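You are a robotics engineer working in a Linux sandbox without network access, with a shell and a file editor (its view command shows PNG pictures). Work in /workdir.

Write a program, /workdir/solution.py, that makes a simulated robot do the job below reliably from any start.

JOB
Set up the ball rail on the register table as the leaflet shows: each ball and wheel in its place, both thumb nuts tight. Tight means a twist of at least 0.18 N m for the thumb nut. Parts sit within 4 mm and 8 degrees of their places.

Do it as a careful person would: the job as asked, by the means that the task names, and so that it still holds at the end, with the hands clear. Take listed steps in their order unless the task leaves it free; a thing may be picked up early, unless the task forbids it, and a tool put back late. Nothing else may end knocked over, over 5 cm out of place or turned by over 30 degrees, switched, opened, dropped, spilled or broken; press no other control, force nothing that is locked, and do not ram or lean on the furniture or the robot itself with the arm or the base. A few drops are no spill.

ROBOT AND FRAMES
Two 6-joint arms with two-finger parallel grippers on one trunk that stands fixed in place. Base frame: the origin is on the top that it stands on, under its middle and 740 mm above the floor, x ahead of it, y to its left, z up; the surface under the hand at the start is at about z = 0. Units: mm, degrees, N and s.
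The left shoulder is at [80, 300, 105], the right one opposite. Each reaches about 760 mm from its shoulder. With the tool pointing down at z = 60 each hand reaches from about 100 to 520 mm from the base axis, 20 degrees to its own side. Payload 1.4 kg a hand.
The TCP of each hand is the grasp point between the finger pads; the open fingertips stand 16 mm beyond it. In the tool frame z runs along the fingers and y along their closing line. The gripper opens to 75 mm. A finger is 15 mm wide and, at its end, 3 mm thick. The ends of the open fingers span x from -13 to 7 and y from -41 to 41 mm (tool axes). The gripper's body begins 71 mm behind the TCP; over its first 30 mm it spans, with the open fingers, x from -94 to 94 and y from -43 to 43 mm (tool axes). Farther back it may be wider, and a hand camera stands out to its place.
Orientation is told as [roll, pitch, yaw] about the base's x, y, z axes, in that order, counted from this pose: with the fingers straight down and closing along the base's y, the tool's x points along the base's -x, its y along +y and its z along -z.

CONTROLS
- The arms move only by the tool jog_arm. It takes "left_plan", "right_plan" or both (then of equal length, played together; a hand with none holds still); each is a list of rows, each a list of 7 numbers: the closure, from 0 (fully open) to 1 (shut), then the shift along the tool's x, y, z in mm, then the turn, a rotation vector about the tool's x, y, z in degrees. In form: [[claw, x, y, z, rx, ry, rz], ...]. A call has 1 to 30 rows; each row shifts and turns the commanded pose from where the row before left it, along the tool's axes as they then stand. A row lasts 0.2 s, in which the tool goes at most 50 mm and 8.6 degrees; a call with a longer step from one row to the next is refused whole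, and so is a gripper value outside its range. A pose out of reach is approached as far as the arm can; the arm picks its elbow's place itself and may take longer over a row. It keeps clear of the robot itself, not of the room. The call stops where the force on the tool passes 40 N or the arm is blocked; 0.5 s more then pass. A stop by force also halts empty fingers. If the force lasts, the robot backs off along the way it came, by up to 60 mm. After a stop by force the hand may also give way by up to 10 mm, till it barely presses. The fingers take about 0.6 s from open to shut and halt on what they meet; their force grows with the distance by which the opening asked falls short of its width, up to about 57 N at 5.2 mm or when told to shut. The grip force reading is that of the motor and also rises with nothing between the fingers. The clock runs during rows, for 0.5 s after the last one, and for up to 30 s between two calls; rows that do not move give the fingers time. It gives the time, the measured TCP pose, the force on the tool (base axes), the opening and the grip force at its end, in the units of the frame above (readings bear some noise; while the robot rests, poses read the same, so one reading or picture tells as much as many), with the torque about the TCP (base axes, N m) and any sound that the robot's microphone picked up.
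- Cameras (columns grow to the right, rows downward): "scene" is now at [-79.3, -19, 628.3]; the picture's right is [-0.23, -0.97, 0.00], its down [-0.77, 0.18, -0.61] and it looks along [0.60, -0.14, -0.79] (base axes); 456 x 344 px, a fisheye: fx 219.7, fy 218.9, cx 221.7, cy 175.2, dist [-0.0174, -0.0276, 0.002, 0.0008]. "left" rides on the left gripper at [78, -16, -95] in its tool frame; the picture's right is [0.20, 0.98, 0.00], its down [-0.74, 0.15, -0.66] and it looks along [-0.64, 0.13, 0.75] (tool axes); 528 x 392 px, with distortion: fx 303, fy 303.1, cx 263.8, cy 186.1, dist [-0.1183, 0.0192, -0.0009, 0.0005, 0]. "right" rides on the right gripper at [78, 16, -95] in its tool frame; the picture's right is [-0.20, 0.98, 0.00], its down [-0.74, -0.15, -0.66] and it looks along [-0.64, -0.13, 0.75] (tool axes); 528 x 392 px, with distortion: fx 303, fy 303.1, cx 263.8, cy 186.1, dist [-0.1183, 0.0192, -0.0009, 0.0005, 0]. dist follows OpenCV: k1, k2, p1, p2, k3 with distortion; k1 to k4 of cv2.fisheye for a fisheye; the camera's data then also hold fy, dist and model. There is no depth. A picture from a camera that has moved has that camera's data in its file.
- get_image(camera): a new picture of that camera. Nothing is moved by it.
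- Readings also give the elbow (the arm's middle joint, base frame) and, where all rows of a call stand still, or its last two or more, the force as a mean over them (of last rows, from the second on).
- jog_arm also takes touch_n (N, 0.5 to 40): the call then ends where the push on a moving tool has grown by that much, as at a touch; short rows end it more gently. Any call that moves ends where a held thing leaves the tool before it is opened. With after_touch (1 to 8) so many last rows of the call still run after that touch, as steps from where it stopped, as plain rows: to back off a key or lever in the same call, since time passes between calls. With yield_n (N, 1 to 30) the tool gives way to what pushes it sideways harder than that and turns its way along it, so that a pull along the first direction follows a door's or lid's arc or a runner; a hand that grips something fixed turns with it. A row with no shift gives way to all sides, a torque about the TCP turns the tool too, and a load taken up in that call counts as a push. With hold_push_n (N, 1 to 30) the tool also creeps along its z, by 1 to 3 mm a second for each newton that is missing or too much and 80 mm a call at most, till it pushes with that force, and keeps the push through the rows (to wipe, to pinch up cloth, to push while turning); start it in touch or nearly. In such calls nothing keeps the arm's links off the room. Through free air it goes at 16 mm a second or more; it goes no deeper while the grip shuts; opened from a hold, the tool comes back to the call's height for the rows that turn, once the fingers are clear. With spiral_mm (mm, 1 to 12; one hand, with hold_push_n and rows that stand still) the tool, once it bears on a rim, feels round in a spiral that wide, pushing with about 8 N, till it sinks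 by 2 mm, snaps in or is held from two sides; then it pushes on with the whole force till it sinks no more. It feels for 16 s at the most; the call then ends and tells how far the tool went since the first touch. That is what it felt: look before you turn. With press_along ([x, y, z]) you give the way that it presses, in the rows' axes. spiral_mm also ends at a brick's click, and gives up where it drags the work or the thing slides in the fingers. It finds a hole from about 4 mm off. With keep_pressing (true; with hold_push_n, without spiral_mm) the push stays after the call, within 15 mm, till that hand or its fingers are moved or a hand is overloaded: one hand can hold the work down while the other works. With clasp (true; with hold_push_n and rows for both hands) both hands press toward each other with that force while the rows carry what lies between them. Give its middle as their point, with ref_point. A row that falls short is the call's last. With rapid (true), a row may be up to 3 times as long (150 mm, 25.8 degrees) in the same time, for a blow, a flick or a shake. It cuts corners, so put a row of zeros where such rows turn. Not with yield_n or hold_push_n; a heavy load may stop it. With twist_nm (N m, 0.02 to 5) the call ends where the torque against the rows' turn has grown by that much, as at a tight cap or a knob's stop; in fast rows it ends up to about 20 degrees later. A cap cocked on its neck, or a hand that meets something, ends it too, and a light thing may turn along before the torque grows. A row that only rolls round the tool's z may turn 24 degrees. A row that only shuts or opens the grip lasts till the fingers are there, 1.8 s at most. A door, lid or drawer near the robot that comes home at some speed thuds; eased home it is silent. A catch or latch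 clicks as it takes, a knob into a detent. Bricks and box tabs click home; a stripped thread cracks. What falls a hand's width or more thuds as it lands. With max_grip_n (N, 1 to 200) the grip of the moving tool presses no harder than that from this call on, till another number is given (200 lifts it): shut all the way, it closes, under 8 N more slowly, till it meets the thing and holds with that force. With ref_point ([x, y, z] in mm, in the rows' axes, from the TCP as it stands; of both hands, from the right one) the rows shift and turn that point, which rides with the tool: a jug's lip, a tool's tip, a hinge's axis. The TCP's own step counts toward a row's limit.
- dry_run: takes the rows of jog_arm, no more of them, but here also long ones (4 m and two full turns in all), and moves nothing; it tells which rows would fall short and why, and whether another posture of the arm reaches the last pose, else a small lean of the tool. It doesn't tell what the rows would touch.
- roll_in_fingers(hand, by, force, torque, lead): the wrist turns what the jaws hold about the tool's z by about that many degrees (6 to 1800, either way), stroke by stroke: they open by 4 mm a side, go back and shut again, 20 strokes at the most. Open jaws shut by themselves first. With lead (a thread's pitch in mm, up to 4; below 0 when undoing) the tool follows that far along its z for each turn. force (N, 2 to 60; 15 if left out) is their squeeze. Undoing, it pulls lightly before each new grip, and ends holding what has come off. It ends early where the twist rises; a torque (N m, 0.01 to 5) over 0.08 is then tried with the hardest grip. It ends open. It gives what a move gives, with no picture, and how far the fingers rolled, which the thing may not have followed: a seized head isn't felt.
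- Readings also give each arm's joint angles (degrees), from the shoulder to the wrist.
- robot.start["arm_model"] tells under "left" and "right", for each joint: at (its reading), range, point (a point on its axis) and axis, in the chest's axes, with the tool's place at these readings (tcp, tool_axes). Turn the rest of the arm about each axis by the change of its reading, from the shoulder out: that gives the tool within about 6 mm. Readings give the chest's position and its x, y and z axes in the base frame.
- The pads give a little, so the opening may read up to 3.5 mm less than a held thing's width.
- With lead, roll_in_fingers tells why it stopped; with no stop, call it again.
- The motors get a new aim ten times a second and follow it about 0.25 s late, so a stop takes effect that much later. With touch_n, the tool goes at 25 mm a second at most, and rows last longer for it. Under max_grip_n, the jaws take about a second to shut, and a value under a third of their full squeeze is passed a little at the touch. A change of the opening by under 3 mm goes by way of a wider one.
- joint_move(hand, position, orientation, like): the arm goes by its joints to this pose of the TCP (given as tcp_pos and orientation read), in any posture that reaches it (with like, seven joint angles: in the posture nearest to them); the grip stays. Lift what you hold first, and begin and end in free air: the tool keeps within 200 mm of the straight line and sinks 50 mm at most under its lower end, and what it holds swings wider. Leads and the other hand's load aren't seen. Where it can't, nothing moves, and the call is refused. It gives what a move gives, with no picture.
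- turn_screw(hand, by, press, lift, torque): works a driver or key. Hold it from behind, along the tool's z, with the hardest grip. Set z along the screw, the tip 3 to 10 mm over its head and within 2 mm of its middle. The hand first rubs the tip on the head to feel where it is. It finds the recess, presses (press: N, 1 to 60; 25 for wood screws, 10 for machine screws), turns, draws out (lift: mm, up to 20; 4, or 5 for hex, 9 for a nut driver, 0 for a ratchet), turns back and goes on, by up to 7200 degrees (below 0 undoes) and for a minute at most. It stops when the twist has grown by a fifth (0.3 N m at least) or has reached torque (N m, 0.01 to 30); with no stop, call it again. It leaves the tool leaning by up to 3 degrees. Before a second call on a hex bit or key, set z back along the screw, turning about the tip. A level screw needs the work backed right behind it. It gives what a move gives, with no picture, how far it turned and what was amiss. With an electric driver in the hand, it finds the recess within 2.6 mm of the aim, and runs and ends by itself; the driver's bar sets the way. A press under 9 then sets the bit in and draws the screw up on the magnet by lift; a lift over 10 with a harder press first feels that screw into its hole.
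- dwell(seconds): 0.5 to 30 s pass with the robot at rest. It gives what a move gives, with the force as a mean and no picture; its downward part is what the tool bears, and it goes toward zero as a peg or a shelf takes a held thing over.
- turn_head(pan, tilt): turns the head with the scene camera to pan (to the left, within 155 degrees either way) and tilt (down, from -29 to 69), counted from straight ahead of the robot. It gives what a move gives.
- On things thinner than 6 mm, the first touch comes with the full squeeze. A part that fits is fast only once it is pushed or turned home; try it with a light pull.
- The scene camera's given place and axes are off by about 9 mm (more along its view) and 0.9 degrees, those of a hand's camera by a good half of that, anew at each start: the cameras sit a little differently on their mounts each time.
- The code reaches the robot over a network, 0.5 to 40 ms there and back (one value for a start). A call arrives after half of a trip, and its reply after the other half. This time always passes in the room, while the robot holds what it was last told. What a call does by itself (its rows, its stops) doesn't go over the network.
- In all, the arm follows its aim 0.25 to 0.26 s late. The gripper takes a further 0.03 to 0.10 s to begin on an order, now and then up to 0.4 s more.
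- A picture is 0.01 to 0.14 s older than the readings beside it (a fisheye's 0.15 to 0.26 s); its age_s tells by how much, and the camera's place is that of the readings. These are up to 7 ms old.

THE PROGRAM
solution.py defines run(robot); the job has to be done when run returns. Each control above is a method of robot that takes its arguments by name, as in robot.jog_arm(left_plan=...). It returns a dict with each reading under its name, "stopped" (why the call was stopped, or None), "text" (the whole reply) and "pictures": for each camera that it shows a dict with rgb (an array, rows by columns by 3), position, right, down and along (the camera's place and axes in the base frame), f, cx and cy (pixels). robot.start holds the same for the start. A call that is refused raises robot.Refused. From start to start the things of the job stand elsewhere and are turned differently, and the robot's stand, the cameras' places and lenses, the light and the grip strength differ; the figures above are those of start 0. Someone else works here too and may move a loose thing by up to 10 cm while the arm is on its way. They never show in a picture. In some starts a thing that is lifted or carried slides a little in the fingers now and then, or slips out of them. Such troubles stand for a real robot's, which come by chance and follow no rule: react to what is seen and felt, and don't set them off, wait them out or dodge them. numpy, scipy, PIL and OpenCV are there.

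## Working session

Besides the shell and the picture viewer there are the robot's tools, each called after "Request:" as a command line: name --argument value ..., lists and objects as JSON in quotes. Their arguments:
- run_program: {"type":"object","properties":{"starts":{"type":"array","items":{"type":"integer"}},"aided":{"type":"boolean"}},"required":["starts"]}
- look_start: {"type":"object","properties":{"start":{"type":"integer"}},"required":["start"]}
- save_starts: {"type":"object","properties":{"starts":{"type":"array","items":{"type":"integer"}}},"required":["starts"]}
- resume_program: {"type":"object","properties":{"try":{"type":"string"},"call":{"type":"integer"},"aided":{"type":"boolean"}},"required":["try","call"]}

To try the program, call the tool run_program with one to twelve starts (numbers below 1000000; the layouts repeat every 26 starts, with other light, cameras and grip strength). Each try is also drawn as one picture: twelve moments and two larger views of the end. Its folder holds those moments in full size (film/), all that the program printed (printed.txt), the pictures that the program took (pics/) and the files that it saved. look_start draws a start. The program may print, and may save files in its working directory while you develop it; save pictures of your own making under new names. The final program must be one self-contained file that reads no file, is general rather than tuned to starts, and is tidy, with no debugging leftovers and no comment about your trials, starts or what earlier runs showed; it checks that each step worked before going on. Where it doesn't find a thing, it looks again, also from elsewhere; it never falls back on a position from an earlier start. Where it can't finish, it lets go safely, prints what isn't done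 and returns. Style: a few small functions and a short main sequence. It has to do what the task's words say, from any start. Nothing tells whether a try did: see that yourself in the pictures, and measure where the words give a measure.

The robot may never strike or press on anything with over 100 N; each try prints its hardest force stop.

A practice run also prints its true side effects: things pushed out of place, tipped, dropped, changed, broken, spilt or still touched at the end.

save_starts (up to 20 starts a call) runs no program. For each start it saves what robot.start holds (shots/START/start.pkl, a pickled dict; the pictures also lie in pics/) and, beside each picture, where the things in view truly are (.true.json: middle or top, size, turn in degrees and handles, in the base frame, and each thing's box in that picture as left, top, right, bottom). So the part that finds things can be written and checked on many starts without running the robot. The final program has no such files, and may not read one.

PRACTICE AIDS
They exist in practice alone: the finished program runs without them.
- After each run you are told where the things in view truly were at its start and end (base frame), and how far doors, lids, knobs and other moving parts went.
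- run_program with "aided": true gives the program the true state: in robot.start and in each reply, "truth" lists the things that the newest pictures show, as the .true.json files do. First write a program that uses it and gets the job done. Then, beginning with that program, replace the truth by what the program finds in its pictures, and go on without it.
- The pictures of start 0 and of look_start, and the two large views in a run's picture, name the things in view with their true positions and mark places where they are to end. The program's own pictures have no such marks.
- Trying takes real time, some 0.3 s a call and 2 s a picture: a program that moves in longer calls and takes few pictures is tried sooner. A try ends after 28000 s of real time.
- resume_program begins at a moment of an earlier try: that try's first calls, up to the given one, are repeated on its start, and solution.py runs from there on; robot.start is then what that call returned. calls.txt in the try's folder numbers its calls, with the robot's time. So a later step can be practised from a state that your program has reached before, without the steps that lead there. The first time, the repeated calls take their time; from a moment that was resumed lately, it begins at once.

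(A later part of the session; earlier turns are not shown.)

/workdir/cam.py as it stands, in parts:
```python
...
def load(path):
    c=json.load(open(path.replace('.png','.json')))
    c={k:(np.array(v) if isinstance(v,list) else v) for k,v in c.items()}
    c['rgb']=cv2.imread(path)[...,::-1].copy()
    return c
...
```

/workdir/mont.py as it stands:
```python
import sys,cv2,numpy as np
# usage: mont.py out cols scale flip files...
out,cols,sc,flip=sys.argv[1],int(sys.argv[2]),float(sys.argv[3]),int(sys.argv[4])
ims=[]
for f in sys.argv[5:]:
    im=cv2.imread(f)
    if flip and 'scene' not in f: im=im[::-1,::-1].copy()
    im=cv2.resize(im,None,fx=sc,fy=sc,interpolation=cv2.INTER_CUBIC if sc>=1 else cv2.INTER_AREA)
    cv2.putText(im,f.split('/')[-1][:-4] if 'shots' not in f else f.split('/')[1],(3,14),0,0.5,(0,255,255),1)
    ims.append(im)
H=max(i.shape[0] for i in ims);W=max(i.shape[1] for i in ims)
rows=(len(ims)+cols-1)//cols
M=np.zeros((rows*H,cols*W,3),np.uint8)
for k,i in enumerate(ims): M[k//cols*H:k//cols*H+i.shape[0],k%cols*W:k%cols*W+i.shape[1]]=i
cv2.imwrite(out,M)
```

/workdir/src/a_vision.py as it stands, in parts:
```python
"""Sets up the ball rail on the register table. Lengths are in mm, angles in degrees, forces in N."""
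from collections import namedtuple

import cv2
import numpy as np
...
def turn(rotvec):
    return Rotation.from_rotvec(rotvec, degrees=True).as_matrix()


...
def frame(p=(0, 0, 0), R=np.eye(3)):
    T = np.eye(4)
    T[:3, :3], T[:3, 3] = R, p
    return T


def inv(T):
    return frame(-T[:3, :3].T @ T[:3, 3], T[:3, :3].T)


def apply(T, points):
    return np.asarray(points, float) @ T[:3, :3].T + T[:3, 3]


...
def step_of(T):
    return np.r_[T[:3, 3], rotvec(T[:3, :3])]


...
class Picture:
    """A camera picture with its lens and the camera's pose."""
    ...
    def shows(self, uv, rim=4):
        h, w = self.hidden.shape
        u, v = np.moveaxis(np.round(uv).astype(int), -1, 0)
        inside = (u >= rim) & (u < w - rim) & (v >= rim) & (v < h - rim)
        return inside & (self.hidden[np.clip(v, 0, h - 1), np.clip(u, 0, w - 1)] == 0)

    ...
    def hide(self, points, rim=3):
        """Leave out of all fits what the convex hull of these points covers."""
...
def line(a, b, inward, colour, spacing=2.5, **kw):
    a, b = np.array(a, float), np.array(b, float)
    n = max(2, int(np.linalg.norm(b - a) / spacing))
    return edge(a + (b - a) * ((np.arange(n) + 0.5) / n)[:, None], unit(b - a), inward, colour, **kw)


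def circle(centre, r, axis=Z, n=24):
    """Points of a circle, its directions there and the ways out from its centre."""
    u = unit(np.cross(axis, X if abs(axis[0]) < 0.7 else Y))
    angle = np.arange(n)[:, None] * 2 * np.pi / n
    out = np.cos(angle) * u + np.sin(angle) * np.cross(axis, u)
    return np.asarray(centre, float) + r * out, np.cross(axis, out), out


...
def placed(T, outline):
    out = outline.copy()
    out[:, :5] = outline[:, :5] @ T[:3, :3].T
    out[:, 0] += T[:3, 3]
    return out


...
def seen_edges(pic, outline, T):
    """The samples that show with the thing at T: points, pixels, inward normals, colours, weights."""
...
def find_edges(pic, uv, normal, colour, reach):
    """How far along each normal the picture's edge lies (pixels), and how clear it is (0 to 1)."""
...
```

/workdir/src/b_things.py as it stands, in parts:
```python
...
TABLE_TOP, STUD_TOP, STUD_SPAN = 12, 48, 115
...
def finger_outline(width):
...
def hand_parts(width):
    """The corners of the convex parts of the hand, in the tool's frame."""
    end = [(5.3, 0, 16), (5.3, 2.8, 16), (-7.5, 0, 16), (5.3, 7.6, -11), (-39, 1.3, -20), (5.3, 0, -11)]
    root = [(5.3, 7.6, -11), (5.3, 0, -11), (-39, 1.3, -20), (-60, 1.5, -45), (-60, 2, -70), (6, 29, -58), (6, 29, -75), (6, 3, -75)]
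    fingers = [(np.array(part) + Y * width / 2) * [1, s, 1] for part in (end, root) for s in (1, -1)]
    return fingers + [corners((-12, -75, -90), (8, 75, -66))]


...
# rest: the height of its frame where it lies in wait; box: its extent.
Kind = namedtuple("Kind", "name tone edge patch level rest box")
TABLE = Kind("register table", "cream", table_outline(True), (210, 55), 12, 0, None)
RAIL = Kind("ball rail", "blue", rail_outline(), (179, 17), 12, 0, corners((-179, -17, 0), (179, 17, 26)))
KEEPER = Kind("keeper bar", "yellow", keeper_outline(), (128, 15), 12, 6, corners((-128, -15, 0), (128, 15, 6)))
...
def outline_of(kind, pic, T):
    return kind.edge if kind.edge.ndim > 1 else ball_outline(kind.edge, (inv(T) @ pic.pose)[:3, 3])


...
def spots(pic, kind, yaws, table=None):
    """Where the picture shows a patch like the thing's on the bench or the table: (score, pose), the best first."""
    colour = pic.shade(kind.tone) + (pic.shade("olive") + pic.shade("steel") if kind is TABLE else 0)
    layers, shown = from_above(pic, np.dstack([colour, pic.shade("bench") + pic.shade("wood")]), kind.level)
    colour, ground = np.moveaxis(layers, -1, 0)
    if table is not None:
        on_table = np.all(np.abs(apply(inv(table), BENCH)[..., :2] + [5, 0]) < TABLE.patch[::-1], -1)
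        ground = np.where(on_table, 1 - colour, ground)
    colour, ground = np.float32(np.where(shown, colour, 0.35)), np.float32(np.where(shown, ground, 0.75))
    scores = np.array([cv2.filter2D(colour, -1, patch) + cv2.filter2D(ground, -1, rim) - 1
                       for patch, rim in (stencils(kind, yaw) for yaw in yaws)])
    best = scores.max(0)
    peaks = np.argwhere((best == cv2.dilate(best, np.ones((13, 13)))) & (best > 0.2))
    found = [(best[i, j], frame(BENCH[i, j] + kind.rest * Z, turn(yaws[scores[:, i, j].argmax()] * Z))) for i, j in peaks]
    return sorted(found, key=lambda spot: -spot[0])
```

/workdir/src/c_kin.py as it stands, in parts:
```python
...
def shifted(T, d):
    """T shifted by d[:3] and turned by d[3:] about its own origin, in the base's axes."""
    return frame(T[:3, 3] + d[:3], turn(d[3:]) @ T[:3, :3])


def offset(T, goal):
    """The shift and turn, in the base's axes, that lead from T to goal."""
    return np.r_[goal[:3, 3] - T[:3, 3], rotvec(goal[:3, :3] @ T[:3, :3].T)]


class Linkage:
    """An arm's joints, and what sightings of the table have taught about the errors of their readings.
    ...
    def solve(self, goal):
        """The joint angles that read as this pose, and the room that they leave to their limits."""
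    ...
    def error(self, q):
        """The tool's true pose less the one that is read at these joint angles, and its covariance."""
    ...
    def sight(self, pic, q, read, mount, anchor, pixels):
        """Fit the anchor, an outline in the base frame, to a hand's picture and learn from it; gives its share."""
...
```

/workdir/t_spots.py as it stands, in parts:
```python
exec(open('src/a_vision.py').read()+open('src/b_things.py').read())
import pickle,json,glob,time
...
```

```bash
cd /workdir && python3 - <<'EOF'
s=open('src/b_things.py').read()
s=s.replace('''    if table is not None:
        on_table''','''    if kind in (RAIL, KEEPER):
        ground = 1 - colour
    elif table is not None:
        on_table''')
s=s.replace('''Kind = namedtuple("Kind", "name tone edge patch level rest box")''','''@dataclass(eq=False)
class Kind:
    name: str
    tone: str
    edge: np.ndarray
    patch: tuple
    level: float
    rest: float
    box: np.ndarray

''')
open('src/b_things.py','w').write(s)
s=open('src/a_vision.py').read()
s=s.replace("from collections import namedtuple\n","from collections import namedtuple\nfrom dataclasses import dataclass\n")
open('src/a_vision.py','w').write(s)
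EOF
cat > src/d_arm.py <<'EOF'


# ---------------------------------------------------------------- arms

TRAVEL = 95


class Trouble(Exception):
    """A step that did not work."""


def pointing(yaw, lean=0.0):
    """The tool's axes with its camera looking along yaw and its fingers leaning that way."""
    return turn(yaw * Z) @ turn(-lean * Y) @ DOWN


def raised(T, dz):
    return frame(dz * Z) @ T


def yaw_of(T):
    return np.degrees(np.arctan2(T[1, 0], T[0, 0]))


def level(T):
    return frame(T[:3, 3], turn(yaw_of(T) * Z))


class Arm:
    """One arm with its hand and camera. Poses are true ones, as far as the table's sightings tell."""

    def __init__(self, cell, side):
        self.cell, self.side, self.sign = cell, side, 1 if side == "left" else -1
        self.linkage = Linkage(cell.state["arm_model"][side], cell.state["chest position"])
        self.mount = inv(self.read) @ Picture(cell.state["pictures"][side]).pose
        self.claw, self.load, self.in_hand = 0.0, None, None

    def reading(self, name):
        return np.array(self.cell.state[f"{self.side}_{name}"])

    @property
    def angles(self):
        return self.reading("joint angles")[JOINTS]

    @property
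    def read(self):
        R = Rotation.from_euler("xyz", self.reading("orientation"), degrees=True).as_matrix()
        return frame(self.reading("tcp_pos"), R @ DOWN)

    @property
    def pose(self):
        return shifted(self.read, self.linkage.error(self.angles)[0])

    def as_read(self, goal):
        """What the readings are when the tool is truly at goal."""
        read = goal
        for _ in range(2):
            read = shifted(goal, -self.linkage.error(self.linkage.solve(read)[0])[0])
        return read

    def reaches(self, *goals):
        return all(self.linkage.solve(self.as_read(goal))[1] > 1.5 for goal in goals)

    def jog(self, steps, **options):
        """Run these steps of the tool, each in its axes as they then stand."""
        rows = [[self.claw, *map(float, step)] for step in steps]
        for first in range(0, len(rows), 30):
            reply = self.cell.call("jog_arm", **{self.side + "_plan": rows[first:first + 30]}, **options)
            if reply["stopped"]:
                break
        return reply["stopped"]

    def steps(self, goals, pace):
        """Rows that lead through the goals, starting and ending gently at each."""
        here, steps = self.read, []
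        for goal in map(self.as_read, goals):
            start, way = here, offset(here, goal)
            n = int(max(np.linalg.norm(way[:3]) / pace, np.linalg.norm(way[3:]) / min(8, pace / 4)) + 0.7) + 1
            shares = np.minimum(np.minimum(np.arange(n), np.arange(n)[::-1]) * 0.5 + 0.5, 1)
            for share in np.cumsum(shares) / shares.sum():
                there = shifted(start, share * way)
                steps.append(step_of(inv(here) @ there))
                here = there
        return steps

    def go(self, *goals, pace=None, **options):
        stopped = self.jog(self.steps(goals, pace or (28 if self.load else 40)), **options)
        if stopped and "touch_n" not in options:
            raise Trouble(f"the {self.side} arm was stopped: {stopped}")
        return stopped

    def settle(self, goal, within=1.0, tries=4):
        """Creep up on a goal close by."""
        for _ in range(tries):
            miss = offset(self.pose, goal)
            if max(np.linalg.norm(miss[:3]), 2 * np.linalg.norm(miss[3:])) < within:
                break
            self.go(goal)

    def travel(self, goal, *then):
        """Go to goal over the top of everything that stands on the bench."""
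        here = self.pose
        way = [raised(T, TRAVEL - T[2, 3]) for T in (here, goal) if T[2, 3] < TRAVEL - 3]
        self.go(*way, goal, *then)

    def open(self, width=75):
        self.claw, self.load = 1 - width / 75, None
        self.jog([np.zeros(6)])

    def shut(self, force):
        self.claw = 1.0
        self.jog([np.zeros(6)], max_grip_n=force)
        return float(self.reading("width"))

    def snap(self):
        """A picture of the hand's camera, less what the hand hides."""
        pic = Picture(self.cell.call("get_image", camera=self.side)["pictures"][self.side])
        pic.pose = self.mount
        for part in hand_parts(self.reading("width")):
            pic.hide(part)
        pic.pose = self.pose @ self.mount
        return pic

    def look(self):
        """A picture whose pose is checked against the table if that shows. It also updates the load's place."""
        pic = self.snap()
        if self.load:
            self.inspect(pic)
            pic.hide(apply(pic.pose @ inv(self.mount) @ self.in_hand, self.load.box))
        if len(seen_edges(pic, self.cell.anchor, np.eye(4))[0]) > 90:
            self.linkage.sight(pic, self.angles, self.read, self.mount, self.cell.anchor, 8)
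        return pic

    def inspect(self, pic):
        """Measure where the load lies in the fingers."""
        tool = pic.pose @ inv(self.mount)
        T = tool @ self.in_hand
        found = fit(pic, outline_of(self.load, pic, T), T, [4, 1, 3, 2, 4, 1], 16, 3)
        if found.share < 0.4:
            raise Trouble(f"the {self.load.name} is not where it was in the fingers")
        self.in_hand = inv(tool) @ found.pose

    def calibrate(self, views):
        """Learn the camera's mount from the fingers and the arm's errors from the table, seen from these poses."""
        shots = []
        for view in views:
            self.travel(view)
            shots.append((self.cell.call("get_image", camera=self.side)["pictures"][self.side], self.angles, self.read))
        pic = Picture({**shots[0][0], "rgb": np.mean([shot[0]["rgb"] for shot in shots], 0)})
        pic.pose = self.mount
        fingers = fit(pic, finger_outline(75), np.eye(4), [5, 5, 5, 0.4, 0.4, 0.4], 24)
        if fingers.share > 0.6:
            self.mount = inv(fingers.pose) @ self.mount
        for again in range(3):
            for data, angles, read in shots:
                pic = Picture(data)
                pic.pose = self.mount
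                for part in hand_parts(75):
                    pic.hide(part)
                self.linkage.sightings = [s for s in self.linkage.sightings if s[0] is not angles]
                self.linkage.sight(pic, angles, read, self.mount, self.cell.anchor, 16 if again else 64)
        return fingers.share > 0.6 and len(self.linkage.sightings) >= 3

    def park(self):
        self.travel(frame((290, self.sign * 370, 115), pointing(0)))


class Cell:
    """The robot, the table and what has been put on it."""

    def __init__(self, robot):
        self.robot, self.state = robot, dict(robot.start)
        self.arms = [Arm(self, "left"), Arm(self, "right")]
        self.table = self.anchor = None

    def call(self, name, **arguments):
        reply = getattr(self.robot, name)(**arguments)
        self.state.update(reply)
        return reply

    def overview(self):
        return Picture(self.call("get_image", camera="scene")["pictures"]["scene"])

    def on_table(self, y, z):
        """A frame on the line of the studs, with x along that line."""
        return self.table @ frame((0, y, z), turn(90 * Z))
EOF
cat > src/e_steps.py <<'EOF'


def find_table(cell):
    cell.call("turn_head", pan=0, tilt=62)
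    found = spots(cell.overview(), TABLE, np.arange(60, 121, 2))
    cell.table = found[0][1] @ frame((0, -5, 0), turn(-90 * Z))
    cell.anchor = placed(cell.table, TABLE.edge)
    for arm in cell.arms:
        s = arm.sign
        views = [((-45, 150, 115), 0), ((-35, 70, 90), 45), ((0, 110, 110), 90), ((-10, 175, 90), 70)]
        ok = arm.calibrate([cell.table @ frame((x, s * y, z), pointing(-s * yaw)) for (x, y, z), yaw in views])
        print("calibrated", arm.side, ok, len(arm.linkage.sightings))
        arm.park()
EOF
cat > hooks.py <<'EOF'


# ================================================================ development hooks
import pickle, time, sys, traceback
np.set_printoptions(suppress=True, precision=2, linewidth=220)
N = [0]; LOG = []; T0 = time.time()
_call = Cell.call
def call(self, name, **a):
    r = _call(self, name, **a); N[0] += 1
    for l in r['text'].split('\n'):
        if any(w in l for w in ('reach', 'stop', 'sound', 'heard', 'click', 'thud', 'roll', 'felt', 'sank', 'left the')) and not l.startswith('stopped: None'): print(f'   [{N[0]}] !', l[:400])
    return r
Cell.call = call
def checkpoint(cell, name):
    robot, cell.robot = cell.robot, None
    state = {k: v for k, v in cell.state.items() if k != 'pictures'}
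    pickle.dump(dict(n=N[0], state=state, cell={k: v for k, v in cell.__dict__.items() if k not in ('arms', 'state', 'robot')and not isinstance(v,Kind)},
                     arms=[{**{k: v for k, v in a.__dict__.items() if k not in ('cell', 'linkage', 'load')}, 'load': a.load and a.load.name, 'sightings': a.linkage.sightings} for a in cell.arms]), open(f'cp_{name}.pkl', 'wb'))
    cell.robot = robot; print(f'#### checkpoint {name} call {N[0]} t={cell.state["time"]} real={time.time()-T0:.0f}')
def restore(robot, path):
    d = pickle.load(open(path, 'rb')); cell = Cell.__new__(Cell); cell.robot = robot; cell.state = {**d['state'], **robot.start}; cell.__dict__.update(d['cell']); cell.arms = []; N[0] = d['n']
    kinds = {k.name: k for k in globals().values() if isinstance(k, Kind)}
    for a in d['arms']:
        arm = Arm.__new__(Arm); arm.cell = cell; arm.linkage = Linkage(cell.state['arm_model'][a['side']], cell.state['chest position'])
        arm.linkage.sightings = a.pop('sightings'); arm.__dict__.update(a); arm.load = kinds.get(a['load']); cell.arms.append(arm)
    return cell
_fit = fit
def fit(pic, outline, T, spread, pixels=0, degrees=0):
    r = _fit(pic, outline, T, spread, pixels, degrees)
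    who = sys._getframe(1).f_code.co_name
    print(f'   [{N[0]}] fit {who} n={len(outline)} share {r.share:.2f} step', step_of(inv(T) @ r.pose))
    im = (255 * (np.clip(pic.rgb, 0, 255) / 255) ** .75).astype(np.uint8)[..., ::-1].copy()
    im[pic.hidden > 0] = im[pic.hidden > 0] * 0.8 + np.array([30, 0, 0])
    im = cv2.resize(im, None, fx=1.5, fy=1.5, interpolation=cv2.INTER_CUBIC)
    p, uv, n, c, w = seen_edges(pic, outline, r.pose)
    if len(p):
        off, cl = find_edges(pic, uv, n, c, 2)
        for q, a, b in zip(uv, off, cl): cv2.circle(im, tuple(int(v) for v in np.round(((q + .5) * 1.5 - .5) * 8)), 7, (0, 255, 0) if abs(a) < 1 and b > .4 else (0, 0, 255), -1, cv2.LINE_AA, 3)
    LOG.append(0); cv2.imwrite(f'f{N[0]:03d}_{len(LOG):03d}_{who}.jpg', im if pic.fisheye else im[::-1, ::-1])
    return r
EOF
cat > build.sh <<'EOF'
#!/bin/bash
# build.sh [experiment.py]: solution.py = src (+ hooks + experiment)
cd /workdir
if [ -z "$1" ]; then cat src/*.py > solution.py; else cat src/*.py hooks.py $1 > solution.py; fi
python3 -m py_compile solution.py
EOF
chmod +x build.sh
cat > x1.py <<'EOF'

def run(robot):
    cell = Cell(robot)
    find_table(cell)
    checkpoint(cell, 'table')
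    arm = cell.arms[1]
    sc, T = spots(cell.overview(), RAIL, np.arange(-90, 90, 3))[0]
    print('rail', sc, step_of(T))
    for k in range(2):
        arm.travel(level(T) @ frame((0, 0, 70), pointing(0))) if k == 0 else arm.go(level(T) @ frame((0, 0, 50), pointing(0)))
        pic = arm.look()
        if k == 0:
            sp = spots(pic, RAIL, np.arange(-30, 30, 2)); print([(s, step_of(t)) for s, t in sp[:3]]); T = sp[0][1]
        T = fit(pic, RAIL.edge, T, [10, 10, 2, 1, 1, 3], 24 if k == 0 else 0, 3).pose
        print('rail', step_of(T))
    G = level(T) @ frame((0, 0, 18.5), pointing(0))
    arm.open(55); arm.go(G, pace=12); print(offset(arm.pose, G)); arm.settle(G); print(offset(arm.pose, G))
    print('width', arm.shut(200), arm.reading('grip_force'))
    arm.load, arm.in_hand = RAIL, inv(arm.pose) @ T
    arm.go(raised(arm.pose, 60)); arm.look(); print('in hand', step_of(inv(frame((0,0,18.5),DOWN)@arm.in_hand)), arm.reading('ft_force'))
    def at(T): return T @ inv(arm.in_hand)
    arm.go(at(frame((285, -385, 70), turn(yaw_of(T) * Z))), at(frame((285, -385, 70), turn(90 * Z))), at(cell.on_table(0, 70)))
    goal = cell.on_table(0, STUD_TOP + 5)
    arm.go(at(goal))
    for k in range(5):
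        pic = arm.look(); now = pic.pose @ inv(arm.mount) @ arm.in_hand
        print('miss', step_of(inv(goal) @ now), 'kin', step_of(inv(goal) @ arm.pose @ arm.in_hand))
        arm.go(at(goal))
    checkpoint(cell, 'over')
    for k in range(5):
        arm.go(at(raised(goal, -4 * (k + 1))))
        pic = arm.look(); now = pic.pose @ inv(arm.mount) @ arm.in_hand
        print('down', step_of(inv(goal) @ now), arm.reading('ft_force'), arm.reading('moment'))
EOF
./build.sh x1.py
```

```text
(no output)
```

Request:
run_program --starts '[0]'

```text
start 0: the program ran to its end; ended at 53 s after 53 calls; force stops 0; side effects: rail cage is still touched; picture: runs/006_start0/film.png
truly, at the start (base frame, mm): ball rail middle [288.0, -379.0, 13.0], turned 4.0 degrees; keeper bar middle [285.0, 240.0, 15.0], turned 0.0 degrees; steel ball middle [147.0, 125.0, 16.0], turned -90.0 degrees; glass ball middle [147.0, 167.0, 16.0], turned -90.0 degrees; rubber wheel middle [353.0, -241.0, 22.0], turned -90.0 degrees; brush wheel middle [353.0, -161.0, 22.0], turned -90.0 degrees; thumb nut middle [349.0, 155.0, 13.0], turned -157.0 degrees; thumb nut middle [358.0, 62.0, 13.0], turned 164.0 degrees; orange ink can middle [595.0, 285.0, 46.0], turned -80.0 degrees; colour strip middle [220.0, 375.0, 14.0], turned 0.0 degrees; post nut middle [345.0, 485.0, 12.0], turned -180.0 degrees; green ink can middle [585.0, 420.0, 46.0], turned -87.0 degrees; leaflet middle [515.0, -30.0, 133.0], turned -96.0 degrees; colour strip middle [220.0, 525.0, 14.0], turned 0.0 degrees; front cover middle [220.0, 600.0, 14.0], turned 0.0 degrees
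truly, at the end (base frame, mm): ball rail middle [255.0, -41.0, 44.0], turned 90.0 degrees; keeper bar middle [285.0, 240.0, 15.0], turned 0.0 degrees; steel ball middle [147.0, 125.0, 16.0], turned -90.0 degrees; glass ball middle [147.0, 167.0, 16.0], turned -90.0 degrees; plastic ball middle [147.0, 83.0, 16.0], turned -90.0 degrees; rubber wheel middle [353.0, -241.0, 22.0], turned -90.0 degrees; brush wheel middle [353.0, -161.0, 22.0], turned -90.0 degrees; thumb nut middle [349.0, 155.0, 13.0], turned -157.0 degrees; thumb nut middle [358.0, 62.0, 13.0], turned 164.0 degrees; colour strip middle [220.0, 375.0, 14.0], turned 0.0 degrees; colour strip middle [220.0, 450.0, 14.0], turned 0.0 degrees; post nut middle [345.0, 485.0, 12.0], turned -180.0 degrees; leaflet middle [515.0, -30.0, 133.0], turned -96.0 degrees; front cover middle [220.0, 600.0, 14.0], turned 0.0 degrees; green ink can middle [585.0, 420.0, 46.0], turned -87.0 degrees; orange ink can middle [595.0, 285.0, 46.0], turned -80.0 degrees
0.51063704), array([ 304., -372.,    0.,    0.,    0.,    4.])), (np.float32(0.31579304), array([ 488., -362.,    0.,    0.,    0.,    2.])), (np.float32(0.21577632), array([ 502., -476.,    0.,    0.,    0.,  -16.]))]
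   [23] fit run n=1224 share 0.74 step [-24.51  -0.22  -1.26  -0.81  -0.13   0.42]
rail [ 279.57 -373.93   -1.26   -0.8    -0.16    4.42]
   [25] fit run n=1224 share 0.80 step [-0.78 -1.06  1.    0.67  0.12 -0.19]
rail [ 278.87 -375.03   -0.24   -0.14   -0.01    4.23]
[ 0.77  1.01 -1.68  0.27  0.11  0.24]
[-0.26  0.71  0.05 -0.13  0.09  0.05]
width 33.8 57.2
   [31] fit inspect n=1224 share 0.57 step [ 0.4  -0.16  0.11  0.35  0.08  0.04]
in hand [ 0.35 -0.05 -0.22 -0.1  -0.37  0.12] [-0.3  0.2 -3.2]
   [34] fit inspect n=1224 share 0.55 step [ 0.39 -0.16 -0.37 -0.22 -0.19  0.03]
miss [ 2.28 -0.63  0.87 -0.42 -0.18  0.29] kin [ 2.28 -0.63  0.87 -0.42 -0.18  0.29]
   [36] fit inspect n=1224 share 0.58 step [-0.16  0.03  0.21  0.34  0.1   0.03]
miss [-0.34 -0.85 -0.56 -0.05  0.31 -0.29] kin [-0.34 -0.85 -0.56 -0.05  0.31 -0.29]
   [38] fit inspect n=1224 share 0.58 step [-0.33 -0.08  0.42 -0.65  0.14 -0.11]
miss [-0.77  0.08 -0.69 -0.31  0.45 -0.1 ] kin [-0.77  0.08 -0.69 -0.31  0.45 -0.1 ]
   [40] fit inspect n=1224 share 0.59 step [ 0.22  0.05 -0.29  0.02 -0.12  0.03]
miss [ 0.42  0.83 -1.87  0.09 -0.18  0.24] kin [ 0.42  0.83 -1.87  0.09 -0.18  0.24]
   [42] fit inspect n=1224 share 0.57 step [ 0.02  0.    0.03 -0.01  0.03 -0.01]
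miss [-0.74  0.74 -1.16  0.19  0.05  0.13] kin [-0.74  0.74 -1.16  0.19  0.05  0.13]
#### checkpoint over call 43 t=48.3 real=87
   [45] fit inspect n=1224 share 0.57 step [ 0.16  0.01 -0.26  0.25 -0.11  0.05]
down [ 0.83 -2.12 -1.51 -0.08 -0.34 -0.02] [-2.2 -2.1 -3. ] [-0.04 -0.01 -0.04]
   [47] fit inspect n=1224 share 0.60 step [-0.19 -0.02  0.22 -0.15  0.06 -0.04]
down [-0.58  0.43 -6.98 -0.2   0.11 -0.07] [ 3.1  4.2 -2.2] [-0.04  0.04 -0.07]
   [49] fit inspect n=1224 share 0.63 step [ 0.08 -0.01 -0.09  0.02 -0.03  0.03]
down [ -1.16  -0.2  -11.59   0.02  -0.03  -0.14] [-3.3 -3.9 -3.3] [-0.01 -0.03 -0.04]
   [51] fit inspect n=1224 share 0.64 step [ 0.01  0.04 -0.05  0.51 -0.05  0.05]
   [51] fit sight n=892 share 0.89 step [-1.31  0.19  0.5   0.02  0.04  0.12]
down [  1.19  -0.69 -16.94   0.49  -0.04   0.1 ] [ 3.2  4.  -2.4] [-0.03  0.07  0.04]
   [53] fit inspect n=1224 share 0.68 step [-0.07 -0.02  0.08 -0.46  0.01 -0.05]
down [ -0.54   0.06 -21.13  -0.15   0.17  -0.01] [ 1.2  1.3 -3.3] [-0.04  0.04 -0.02]
```

```bash
cd /workdir/runs/006_start0 && head -50 printed.txt | cut -c1-200; ls *.jpg | tail -22; python3 ../../mont.py ../../v/a.png 2 1.1 0 f031*inspect.jpg f042*inspect.jpg f051*inspect.jpg f051*sight.jpg
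```

```text
   [10] fit calibrate n=170 share 0.95 step [ 1.95  2.92 -3.34  0.5   0.31 -0.07]
   [10] fit sight n=892 share 0.96 step [14.31 -0.06  0.06  0.84  0.28 -1.71]
   [10] fit sight n=892 share 0.94 step [ 0.75 -0.53  2.13 -0.08 -0.11 -0.14]
   [10] fit sight n=892 share 0.96 step [ 0.35  0.86  0.83  0.3  -0.23  0.1 ]
   [10] fit sight n=892 share 0.93 step [ 0.25 -0.23 -0.08 -0.04 -0.02  0.13]
   [10] fit sight n=892 share 0.96 step [-0.24  0.54 -0.25  0.09  0.12 -0.03]
   [10] fit sight n=892 share 0.94 step [-0.27 -0.86 -0.53 -0.17  0.09 -0.16]
   [10] fit sight n=892 share 0.96 step [-0.01  0.61  0.67  0.18 -0.07  0.04]
   [10] fit sight n=892 share 0.93 step [ 0.25 -0.23 -0.09 -0.04 -0.01  0.13]
   [10] fit sight n=892 share 0.96 step [-0.24  0.54 -0.24  0.09  0.11 -0.03]
   [10] fit sight n=892 share 0.94 step [-0.27 -0.87 -0.5  -0.17  0.1  -0.16]
   [10] fit sight n=892 share 0.96 step [-0.01  0.62  0.66  0.18 -0.08  0.04]
   [10] fit sight n=892 share 0.93 step [ 0.25 -0.23 -0.1  -0.04 -0.01  0.13]
calibrated left True 4
   [19] fit calibrate n=170 share 0.95 step [-6.81 -3.1  -6.98 -0.47 -0.21  0.52]
   [19] fit sight n=892 share 0.94 step [12.63 -7.47 -0.22 -1.01  2.42 -2.57]
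   [19] fit sight n=892 share 0.90 step [-1.33 -0.27  2.23  0.06 -0.06  0.07]
   [19] fit sight n=892 share 0.94 step [ 0.93 -0.76  0.07 -0.19 -0.29 -0.25]
   [19] fit sight n=892 share 0.89 step [ 0.53 -0.02 -0.33  0.   -0.04 -0.13]
   [19] fit sight n=892 share 0.95 step [-0.28  0.14 -0.14 -0.04  0.05  0.07]
   [19] fit sight n=892 share 0.90 step [-0.92  0.71  0.18  0.07  0.1   0.22]
   [19] fit sight n=892 share 0.94 step [ 0.19 -0.25  0.15 -0.06 -0.04 -0.16]
   [19] fit sight n=892 share 0.89 step [ 0.53 -0.   -0.32  0.01 -0.03 -0.13]
   [19] fit sight n=892 share 0.94 step [-0.26  0.14 -0.13 -0.04  0.06  0.07]
   [19] fit sight n=892 share 0.90 step [-0.92  0.72  0.2   0.08  0.1   0.21]
   [19] fit sight n=892 share 0.94 step [ 0.2  -0.27  0.15 -0.07 -0.05 -0.16]
   [19] fit sight n=892 share 0.89 step [ 0.52  0.01 -0.32  0.01 -0.04 -0.13]
calibrated right True 4
#### checkpoint table call 20 t=26.9 real=44
rail 0.6602278 [ 300. -360.    0.    0.    0.    3.]
[(np.float32(0.51063704), array([ 304., -372.,    0.,    0.,    0.,    4.])), (np.float32(0.31579304), array([ 488., -362.,    0.,    0.,    0.,    2.])), (np.float32(0.21577632), array([ 502., -476.,
   [23] fit run n=1224 share 0.74 step [-24.51  -0.22  -1.26  -0.81  -0.13   0.42]
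rail [ 279.57 -373.93   -1.26   -0.8    -0.16    4.42]
   [25] fit run n=1224 share 0.80 step [-0.78 -1.06  1.    0.67  0.12 -0.19]
rail [ 278.87 -375.03   -0.24   -0.14   -0.01    4.23]
[ 0.77  1.01 -1.68  0.27  0.11  0.24]
[-0.26  0.71  0.05 -0.13  0.09  0.05]
width 33.8 57.2
   [31] fit inspect n=1224 share 0.57 step [ 0.4  -0.16  0.11  0.35  0.08  0.04]
in hand [ 0.35 -0.05 -0.22 -0.1  -0.37  0.12] [-0.3  0.2 -3.2]
   [34] fit inspect n=1224 share 0.55 step [ 0.39 -0.16 -0.37 -0.22 -0.19  0.03]
miss [ 2.28 -0.63  0.87 -0.42 -0.18  0.29] kin [ 2.28 -0.63  0.87 -0.42 -0.18  0.29]
   [36] fit inspect n=1224 share 0.58 step [-0.16  0.03  0.21  0.34  0.1   0.03]
miss [-0.34 -0.85 -0.56 -0.05  0.31 -0.29] kin [-0.34 -0.85 -0.56 -0.05  0.31 -0.29]
   [38] fit inspect n=1224 share 0.58 step [-0.33 -0.08  0.42 -0.65  0.14 -0.11]
miss [-0.77  0.08 -0.69 -0.31  0.45 -0.1 ] kin [-0.77  0.08 -0.69 -0.31  0.45 -0.1 ]
   [40] fit inspect n=1224 share 0.59 step [ 0.22  0.05 -0.29  0.02 -0.12  0.03]
miss [ 0.42  0.83 -1.87  0.09 -0.18  0.24] kin [ 0.42  0.83 -1.87  0.09 -0.18  0.24]
   [42] fit inspect n=1224 share 0.57 step [ 0.02  0.    0.03 -0.01  0.03 -0.01]
miss [-0.74  0.74 -1.16  0.19  0.05  0.13] kin [-0.74  0.74 -1.16  0.19  0.05  0.13]
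f019_019_sight.jpg
f019_020_sight.jpg
f019_021_sight.jpg
f019_022_sight.jpg
f019_023_sight.jpg
f019_024_sight.jpg
f019_025_sight.jpg
f019_026_sight.jpg
f023_027_run.jpg
f025_028_run.jpg
f031_029_inspect.jpg
f034_030_inspect.jpg
f036_031_inspect.jpg
f038_032_inspect.jpg
f040_033_inspect.jpg
f042_034_inspect.jpg
f045_035_inspect.jpg
f047_036_inspect.jpg
f049_037_inspect.jpg
f051_038_inspect.jpg
f051_039_sight.jpg
f053_040_inspect.jpg
```

View /workdir/v/a.png

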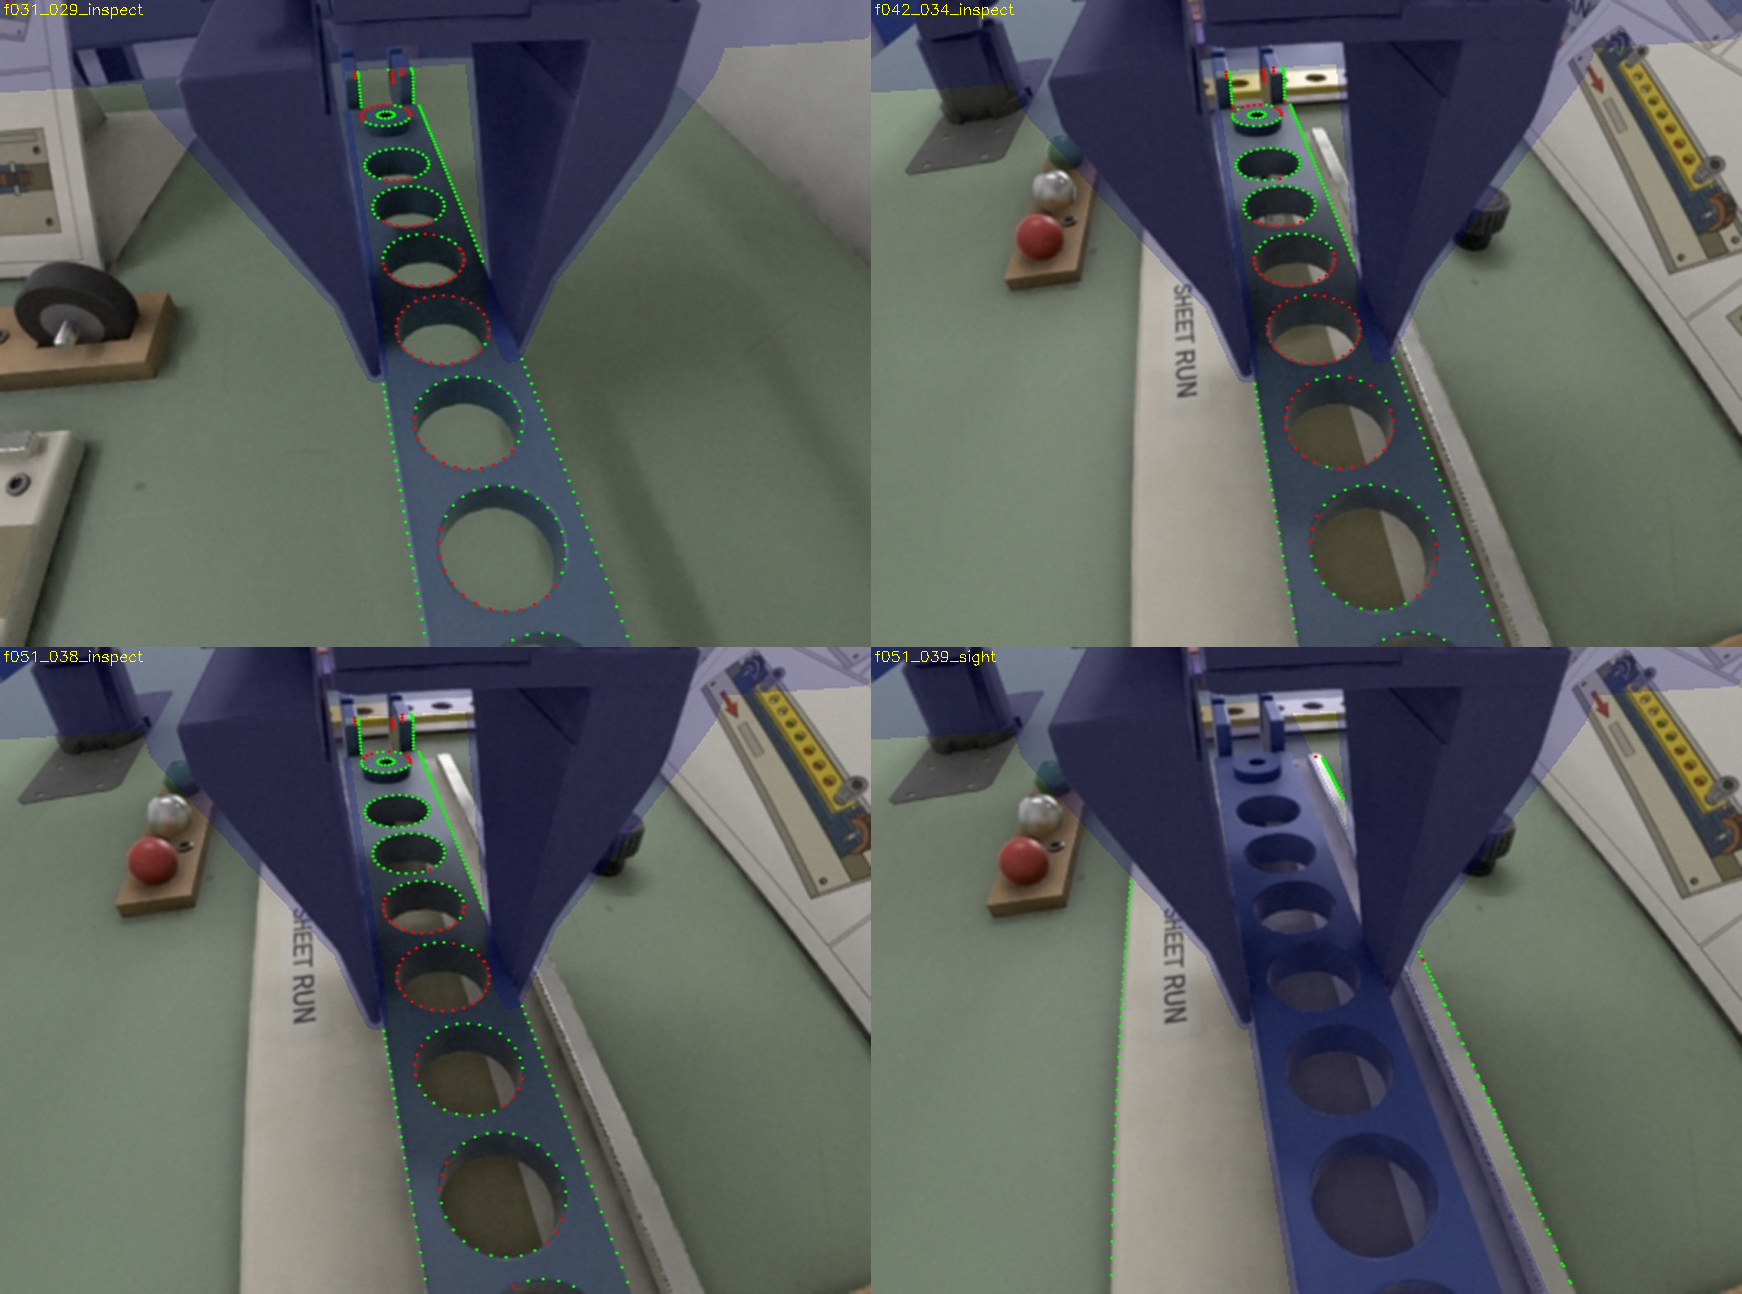

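```bash
cd /workdir && cat > x2.py <<'EOF'

def run(robot):
    cell = restore(robot, '/workdir/runs/006_start0/cp_over.pkl'); arm = cell.arms[1]
    goal = cell.on_table(0, STUD_TOP + 10)
    def at(T): return T @ inv(arm.in_hand)
    def show(t): print(t, step_of(inv(goal) @ arm.pose @ arm.in_hand), arm.reading('ft_force'), arm.reading('moment'))
    def v(*a): return np.array(list(a) + [0] * (6 - len(a)), float)
    arm.go(at(goal)); arm.go(at(goal)); show('start')
    def dither(amp, n, roll=0):
        pts = [v(amp * (1 - k / n) * np.cos(k * np.pi / 2), amp * (1 - k / n) * np.sin(k * np.pi / 2), 0, 0, 0, roll * (1 - k / n) * (-1) ** (k // 2)) for k in range(n + 1)]
        return list(np.diff([v(0)] + pts, axis=0))
    for k in range(4):
        arm.jog(dither(4, 12, 1)); show('dither')
    for d in ((1, 0), (1, 0), (0, 1), (0, 1), (-1, -1), (-1, -1)):
        arm.jog([v(*d)] + dither(4, 12, 1)); show(f'dither {d}')
    for k in range(4):
        arm.jog([v(0, 0, -4), v(0, 0, -4), v(0, 0, 4), v(0, 0, 4)]); show('updown')
    for d in ((1, 0), (1, 0), (0, 1), (0, 1), (-1, -1), (-1, -1)):
        arm.jog([v(*d), v(0, 0, -4), v(0, 0, -4), v(0, 0, 4), v(0, 0, 4)]); show(f'updown {d}')
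    for k in range(3):
        arm.jog([v(0)]); show('rest')
    for k in range(8):
        arm.jog([v(0, 0, -1)]); show('up 1')
    for k in range(8):
        arm.jog([v(0, 0, 1)]); show('down 1')
    for d in ((0, 0), (1.5, 0), (0, 1.5), (2.5, 0), (0, -2.5), (4, 0), (0, 4)):
        g = goal @ frame((*d, -5))
        arm.go(at(raised(g, 6))); arm.go(at(g)); arm.go(at(g)); show(f'== aim {d}')
        for k in range(4):
            arm.jog([v(0, 0, 2), v(0, 0, 2)]); show('   down 4')
        arm.jog([v(0, 0, -4)] * 5)
EOF
./build.sh x2.py
```

```text
(no output)
```

Request:
resume_program --try "006_start0" --call 43

```text
start 0: the program ran to its end; ended at 162 s after 97 calls; force stops 0; side effects: rail cage is still touched; picture: runs/007_start0/film.png
truly, at the start (base frame, mm): ball rail middle [288.0, -379.0, 13.0], turned 4.0 degrees; keeper bar middle [285.0, 240.0, 15.0], turned 0.0 degrees; steel ball middle [147.0, 125.0, 16.0], turned -90.0 degrees; glass ball middle [147.0, 167.0, 16.0], turned -90.0 degrees; rubber wheel middle [353.0, -241.0, 22.0], turned -90.0 degrees; brush wheel middle [353.0, -161.0, 22.0], turned -90.0 degrees; thumb nut middle [349.0, 155.0, 13.0], turned -157.0 degrees; thumb nut middle [358.0, 62.0, 13.0], turned 164.0 degrees; orange ink can middle [595.0, 285.0, 46.0], turned -80.0 degrees; colour strip middle [220.0, 375.0, 14.0], turned 0.0 degrees; post nut middle [345.0, 485.0, 12.0], turned -180.0 degrees; green ink can middle [585.0, 420.0, 46.0], turned -87.0 degrees; leaflet middle [515.0, -30.0, 133.0], turned -96.0 degrees; colour strip middle [220.0, 525.0, 14.0], turned 0.0 degrees; front cover middle [220.0, 600.0, 14.0], turned 0.0 degrees
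truly, at the end (base frame, mm): ball rail middle [251.0, -40.0, 69.0], turned 90.0 degrees; keeper bar middle [285.0, 240.0, 15.0], turned 0.0 degrees; steel ball middle [147.0, 125.0, 16.0], turned -90.0 degrees; glass ball middle [147.0, 167.0, 16.0], turned -90.0 degrees; plastic ball middle [147.0, 83.0, 16.0], turned -90.0 degrees; rubber wheel middle [353.0, -241.0, 22.0], turned -90.0 degrees; brush wheel middle [353.0, -161.0, 22.0], turned -90.0 degrees; thumb nut middle [349.0, 155.0, 13.0], turned -157.0 degrees; thumb nut middle [358.0, 62.0, 13.0], turned 164.0 degrees; colour strip middle [220.0, 375.0, 14.0], turned 0.0 degrees; colour strip middle [220.0, 450.0, 14.0], turned 0.0 degrees; post nut middle [345.0, 485.0, 12.0], turned -180.0 degrees; colour strip middle [220.0, 525.0, 14.0], turned 0.0 degrees; leaflet middle [515.0, -30.0, 133.0], turned -96.0 degrees; front cover middle [220.0, 600.0, 14.0], turned 0.0 degrees; green ink can middle [585.0, 420.0, 46.0], turned -87.0 degrees
2.2  2.6 -1.5] [-0.03  0.01  0.05]
   down 4 [ 2.5   0.06 -6.68 -0.21 -0.35 -0.26] [-0.6 -0.7 -0.8] [-0.12  0.01  0.02]
   down 4 [  0.11   0.71 -10.63  -0.1   -0.05  -0.27] [ 0.  -0.1 -1.4] [-0.02  0.    0.04]
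   down 4 [  0.76   0.54 -14.02  -0.2   -0.14  -0.27] [-0.3  0.9 -1.9] [-0.02  0.    0.  ]
   down 4 [  1.11   0.71 -17.01  -0.21  -0.24  -0.17] [ 0.6  0.8 -2. ] [-0.01  0.03 -0.01]
== aim (0, 1.5) [-0.27  2.08 -4.72 -0.2  -0.14 -0.07] [-0.9 -0.8 -2.4] [0.   0.   0.04]
   down 4 [ 0.4   1.5  -6.69 -0.31 -0.34 -0.16] [ 0.9 -0.5 -2.7] [-0.04  0.03  0.01]
   down 4 [ -0.09   1.17 -10.29  -0.22  -0.34  -0.06] [ 0.7  1.7 -1.4] [-0.05  0.   -0.01]
   down 4 [  0.05   1.1  -13.16  -0.32  -0.44  -0.06] [ 0.5  0.5 -2.4] [-0.04  0.02 -0.01]
   down 4 [ -0.16   0.85 -18.29  -0.32  -0.34  -0.06] [ 0.2  1.6 -1.9] [-0.04  0.03 -0.02]
== aim (2.5, 0) [ 1.86 -0.69 -5.13 -0.1   0.05 -0.17] [-1.2 -0.6 -0.8] [-0.06  0.03 -0.04]
   down 4 [ 2.52  0.01 -7.13 -0.1  -0.05 -0.07] [1.1 0.9 1. ] [0.05 0.03 0.  ]
   down 4 [ 2.85  0.11 -7.31 -0.11 -0.14  0.03] [2.1 2.2 2.2] [-0.03  0.06  0.02]
   down 4 [ 2.45 -0.02 -7.53 -0.71 -0.43 -0.06] [2.3 2.2 3.7] [ 0.02 -0.01 -0.01]
   down 4 [ 2.66  0.2  -7.74 -0.71 -0.43  0.04] [0.8 1.9 6.7] [-0.04  0.02  0.  ]
== aim (0, -2.5) [ 0.52 -2.36 -4.81  0.17 -0.14  0.03] [ 2.3  4.6 -0.9] [-0.08  0.02 -0.01]
   down 4 [ 0.96 -2.63 -7.09  0.07 -0.24  0.04] [-1.  -0.5 -1.5] [ 0.02  0.03 -0.04]
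   down 4 [ 1.3  -3.03 -7.46  0.06 -0.34  0.04] [1.1 2.7 2.8] [-0.06  0.01 -0.02]
   down 4 [ 1.5  -2.63 -7.76  0.06 -0.34  0.14] [2.1 4.7 6.8] [-0.12  0.09  0.01]
   down 4 [ 1.34 -2.97 -7.65 -0.04 -0.44  0.04] [2.4 4.8 7.1] [-0.2   0.12 -0.02]
== aim (4, 0) [ 3.85  0.37 -5.55 -0.09  0.16  0.13] [-0.4  0.1 -2.1] [-0.02  0.03 -0.01]
   down 4 [ 4.25 -0.27 -6.91 -0.11 -0.14  0.03] [0.2 1.5 2.6] [ 0.28 -0.01 -0.02]
   down 4 [ 5.19  0.03 -7.52 -0.1  -0.24  0.13] [1.4 2.5 2.9] [-0.04 -0.01  0.  ]
   down 4 [ 5.19 -0.07 -7.69 -0.11 -0.24  0.14] [2.  4.6 6. ] [-0.14  0.04 -0.04]
   down 4 [ 5.   -0.14 -7.78 -0.63 -0.82  0.15] [1.  2.  8.1] [-0.02  0.03 -0.02]
== aim (0, 4) [-0.38  4.63 -5.41  0.21  0.14 -0.17] [ 1.1  1.9 -1.8] [0.   0.02 0.03]
   down 4 [ 0.84  4.5  -6.63 -0.2  -0.45 -0.06] [ 3.3  4.1 -1. ] [0.09 0.06 0.03]
   down 4 [ 1.18  3.84 -7.59 -0.31 -0.55 -0.06] [1.6 2.  1.9] [0. 0. 0.]
   down 4 [ 0.75  3.86 -7.75 -0.52 -0.74 -0.05] [2.3 4.6 5.4] [-0.16  0.   -0.03]
   down 4 [ 0.51  3.45 -7.9  -0.82 -0.93 -0.15] [1.6 2.8 4.9] [ 0.02  0.01 -0.04]
```

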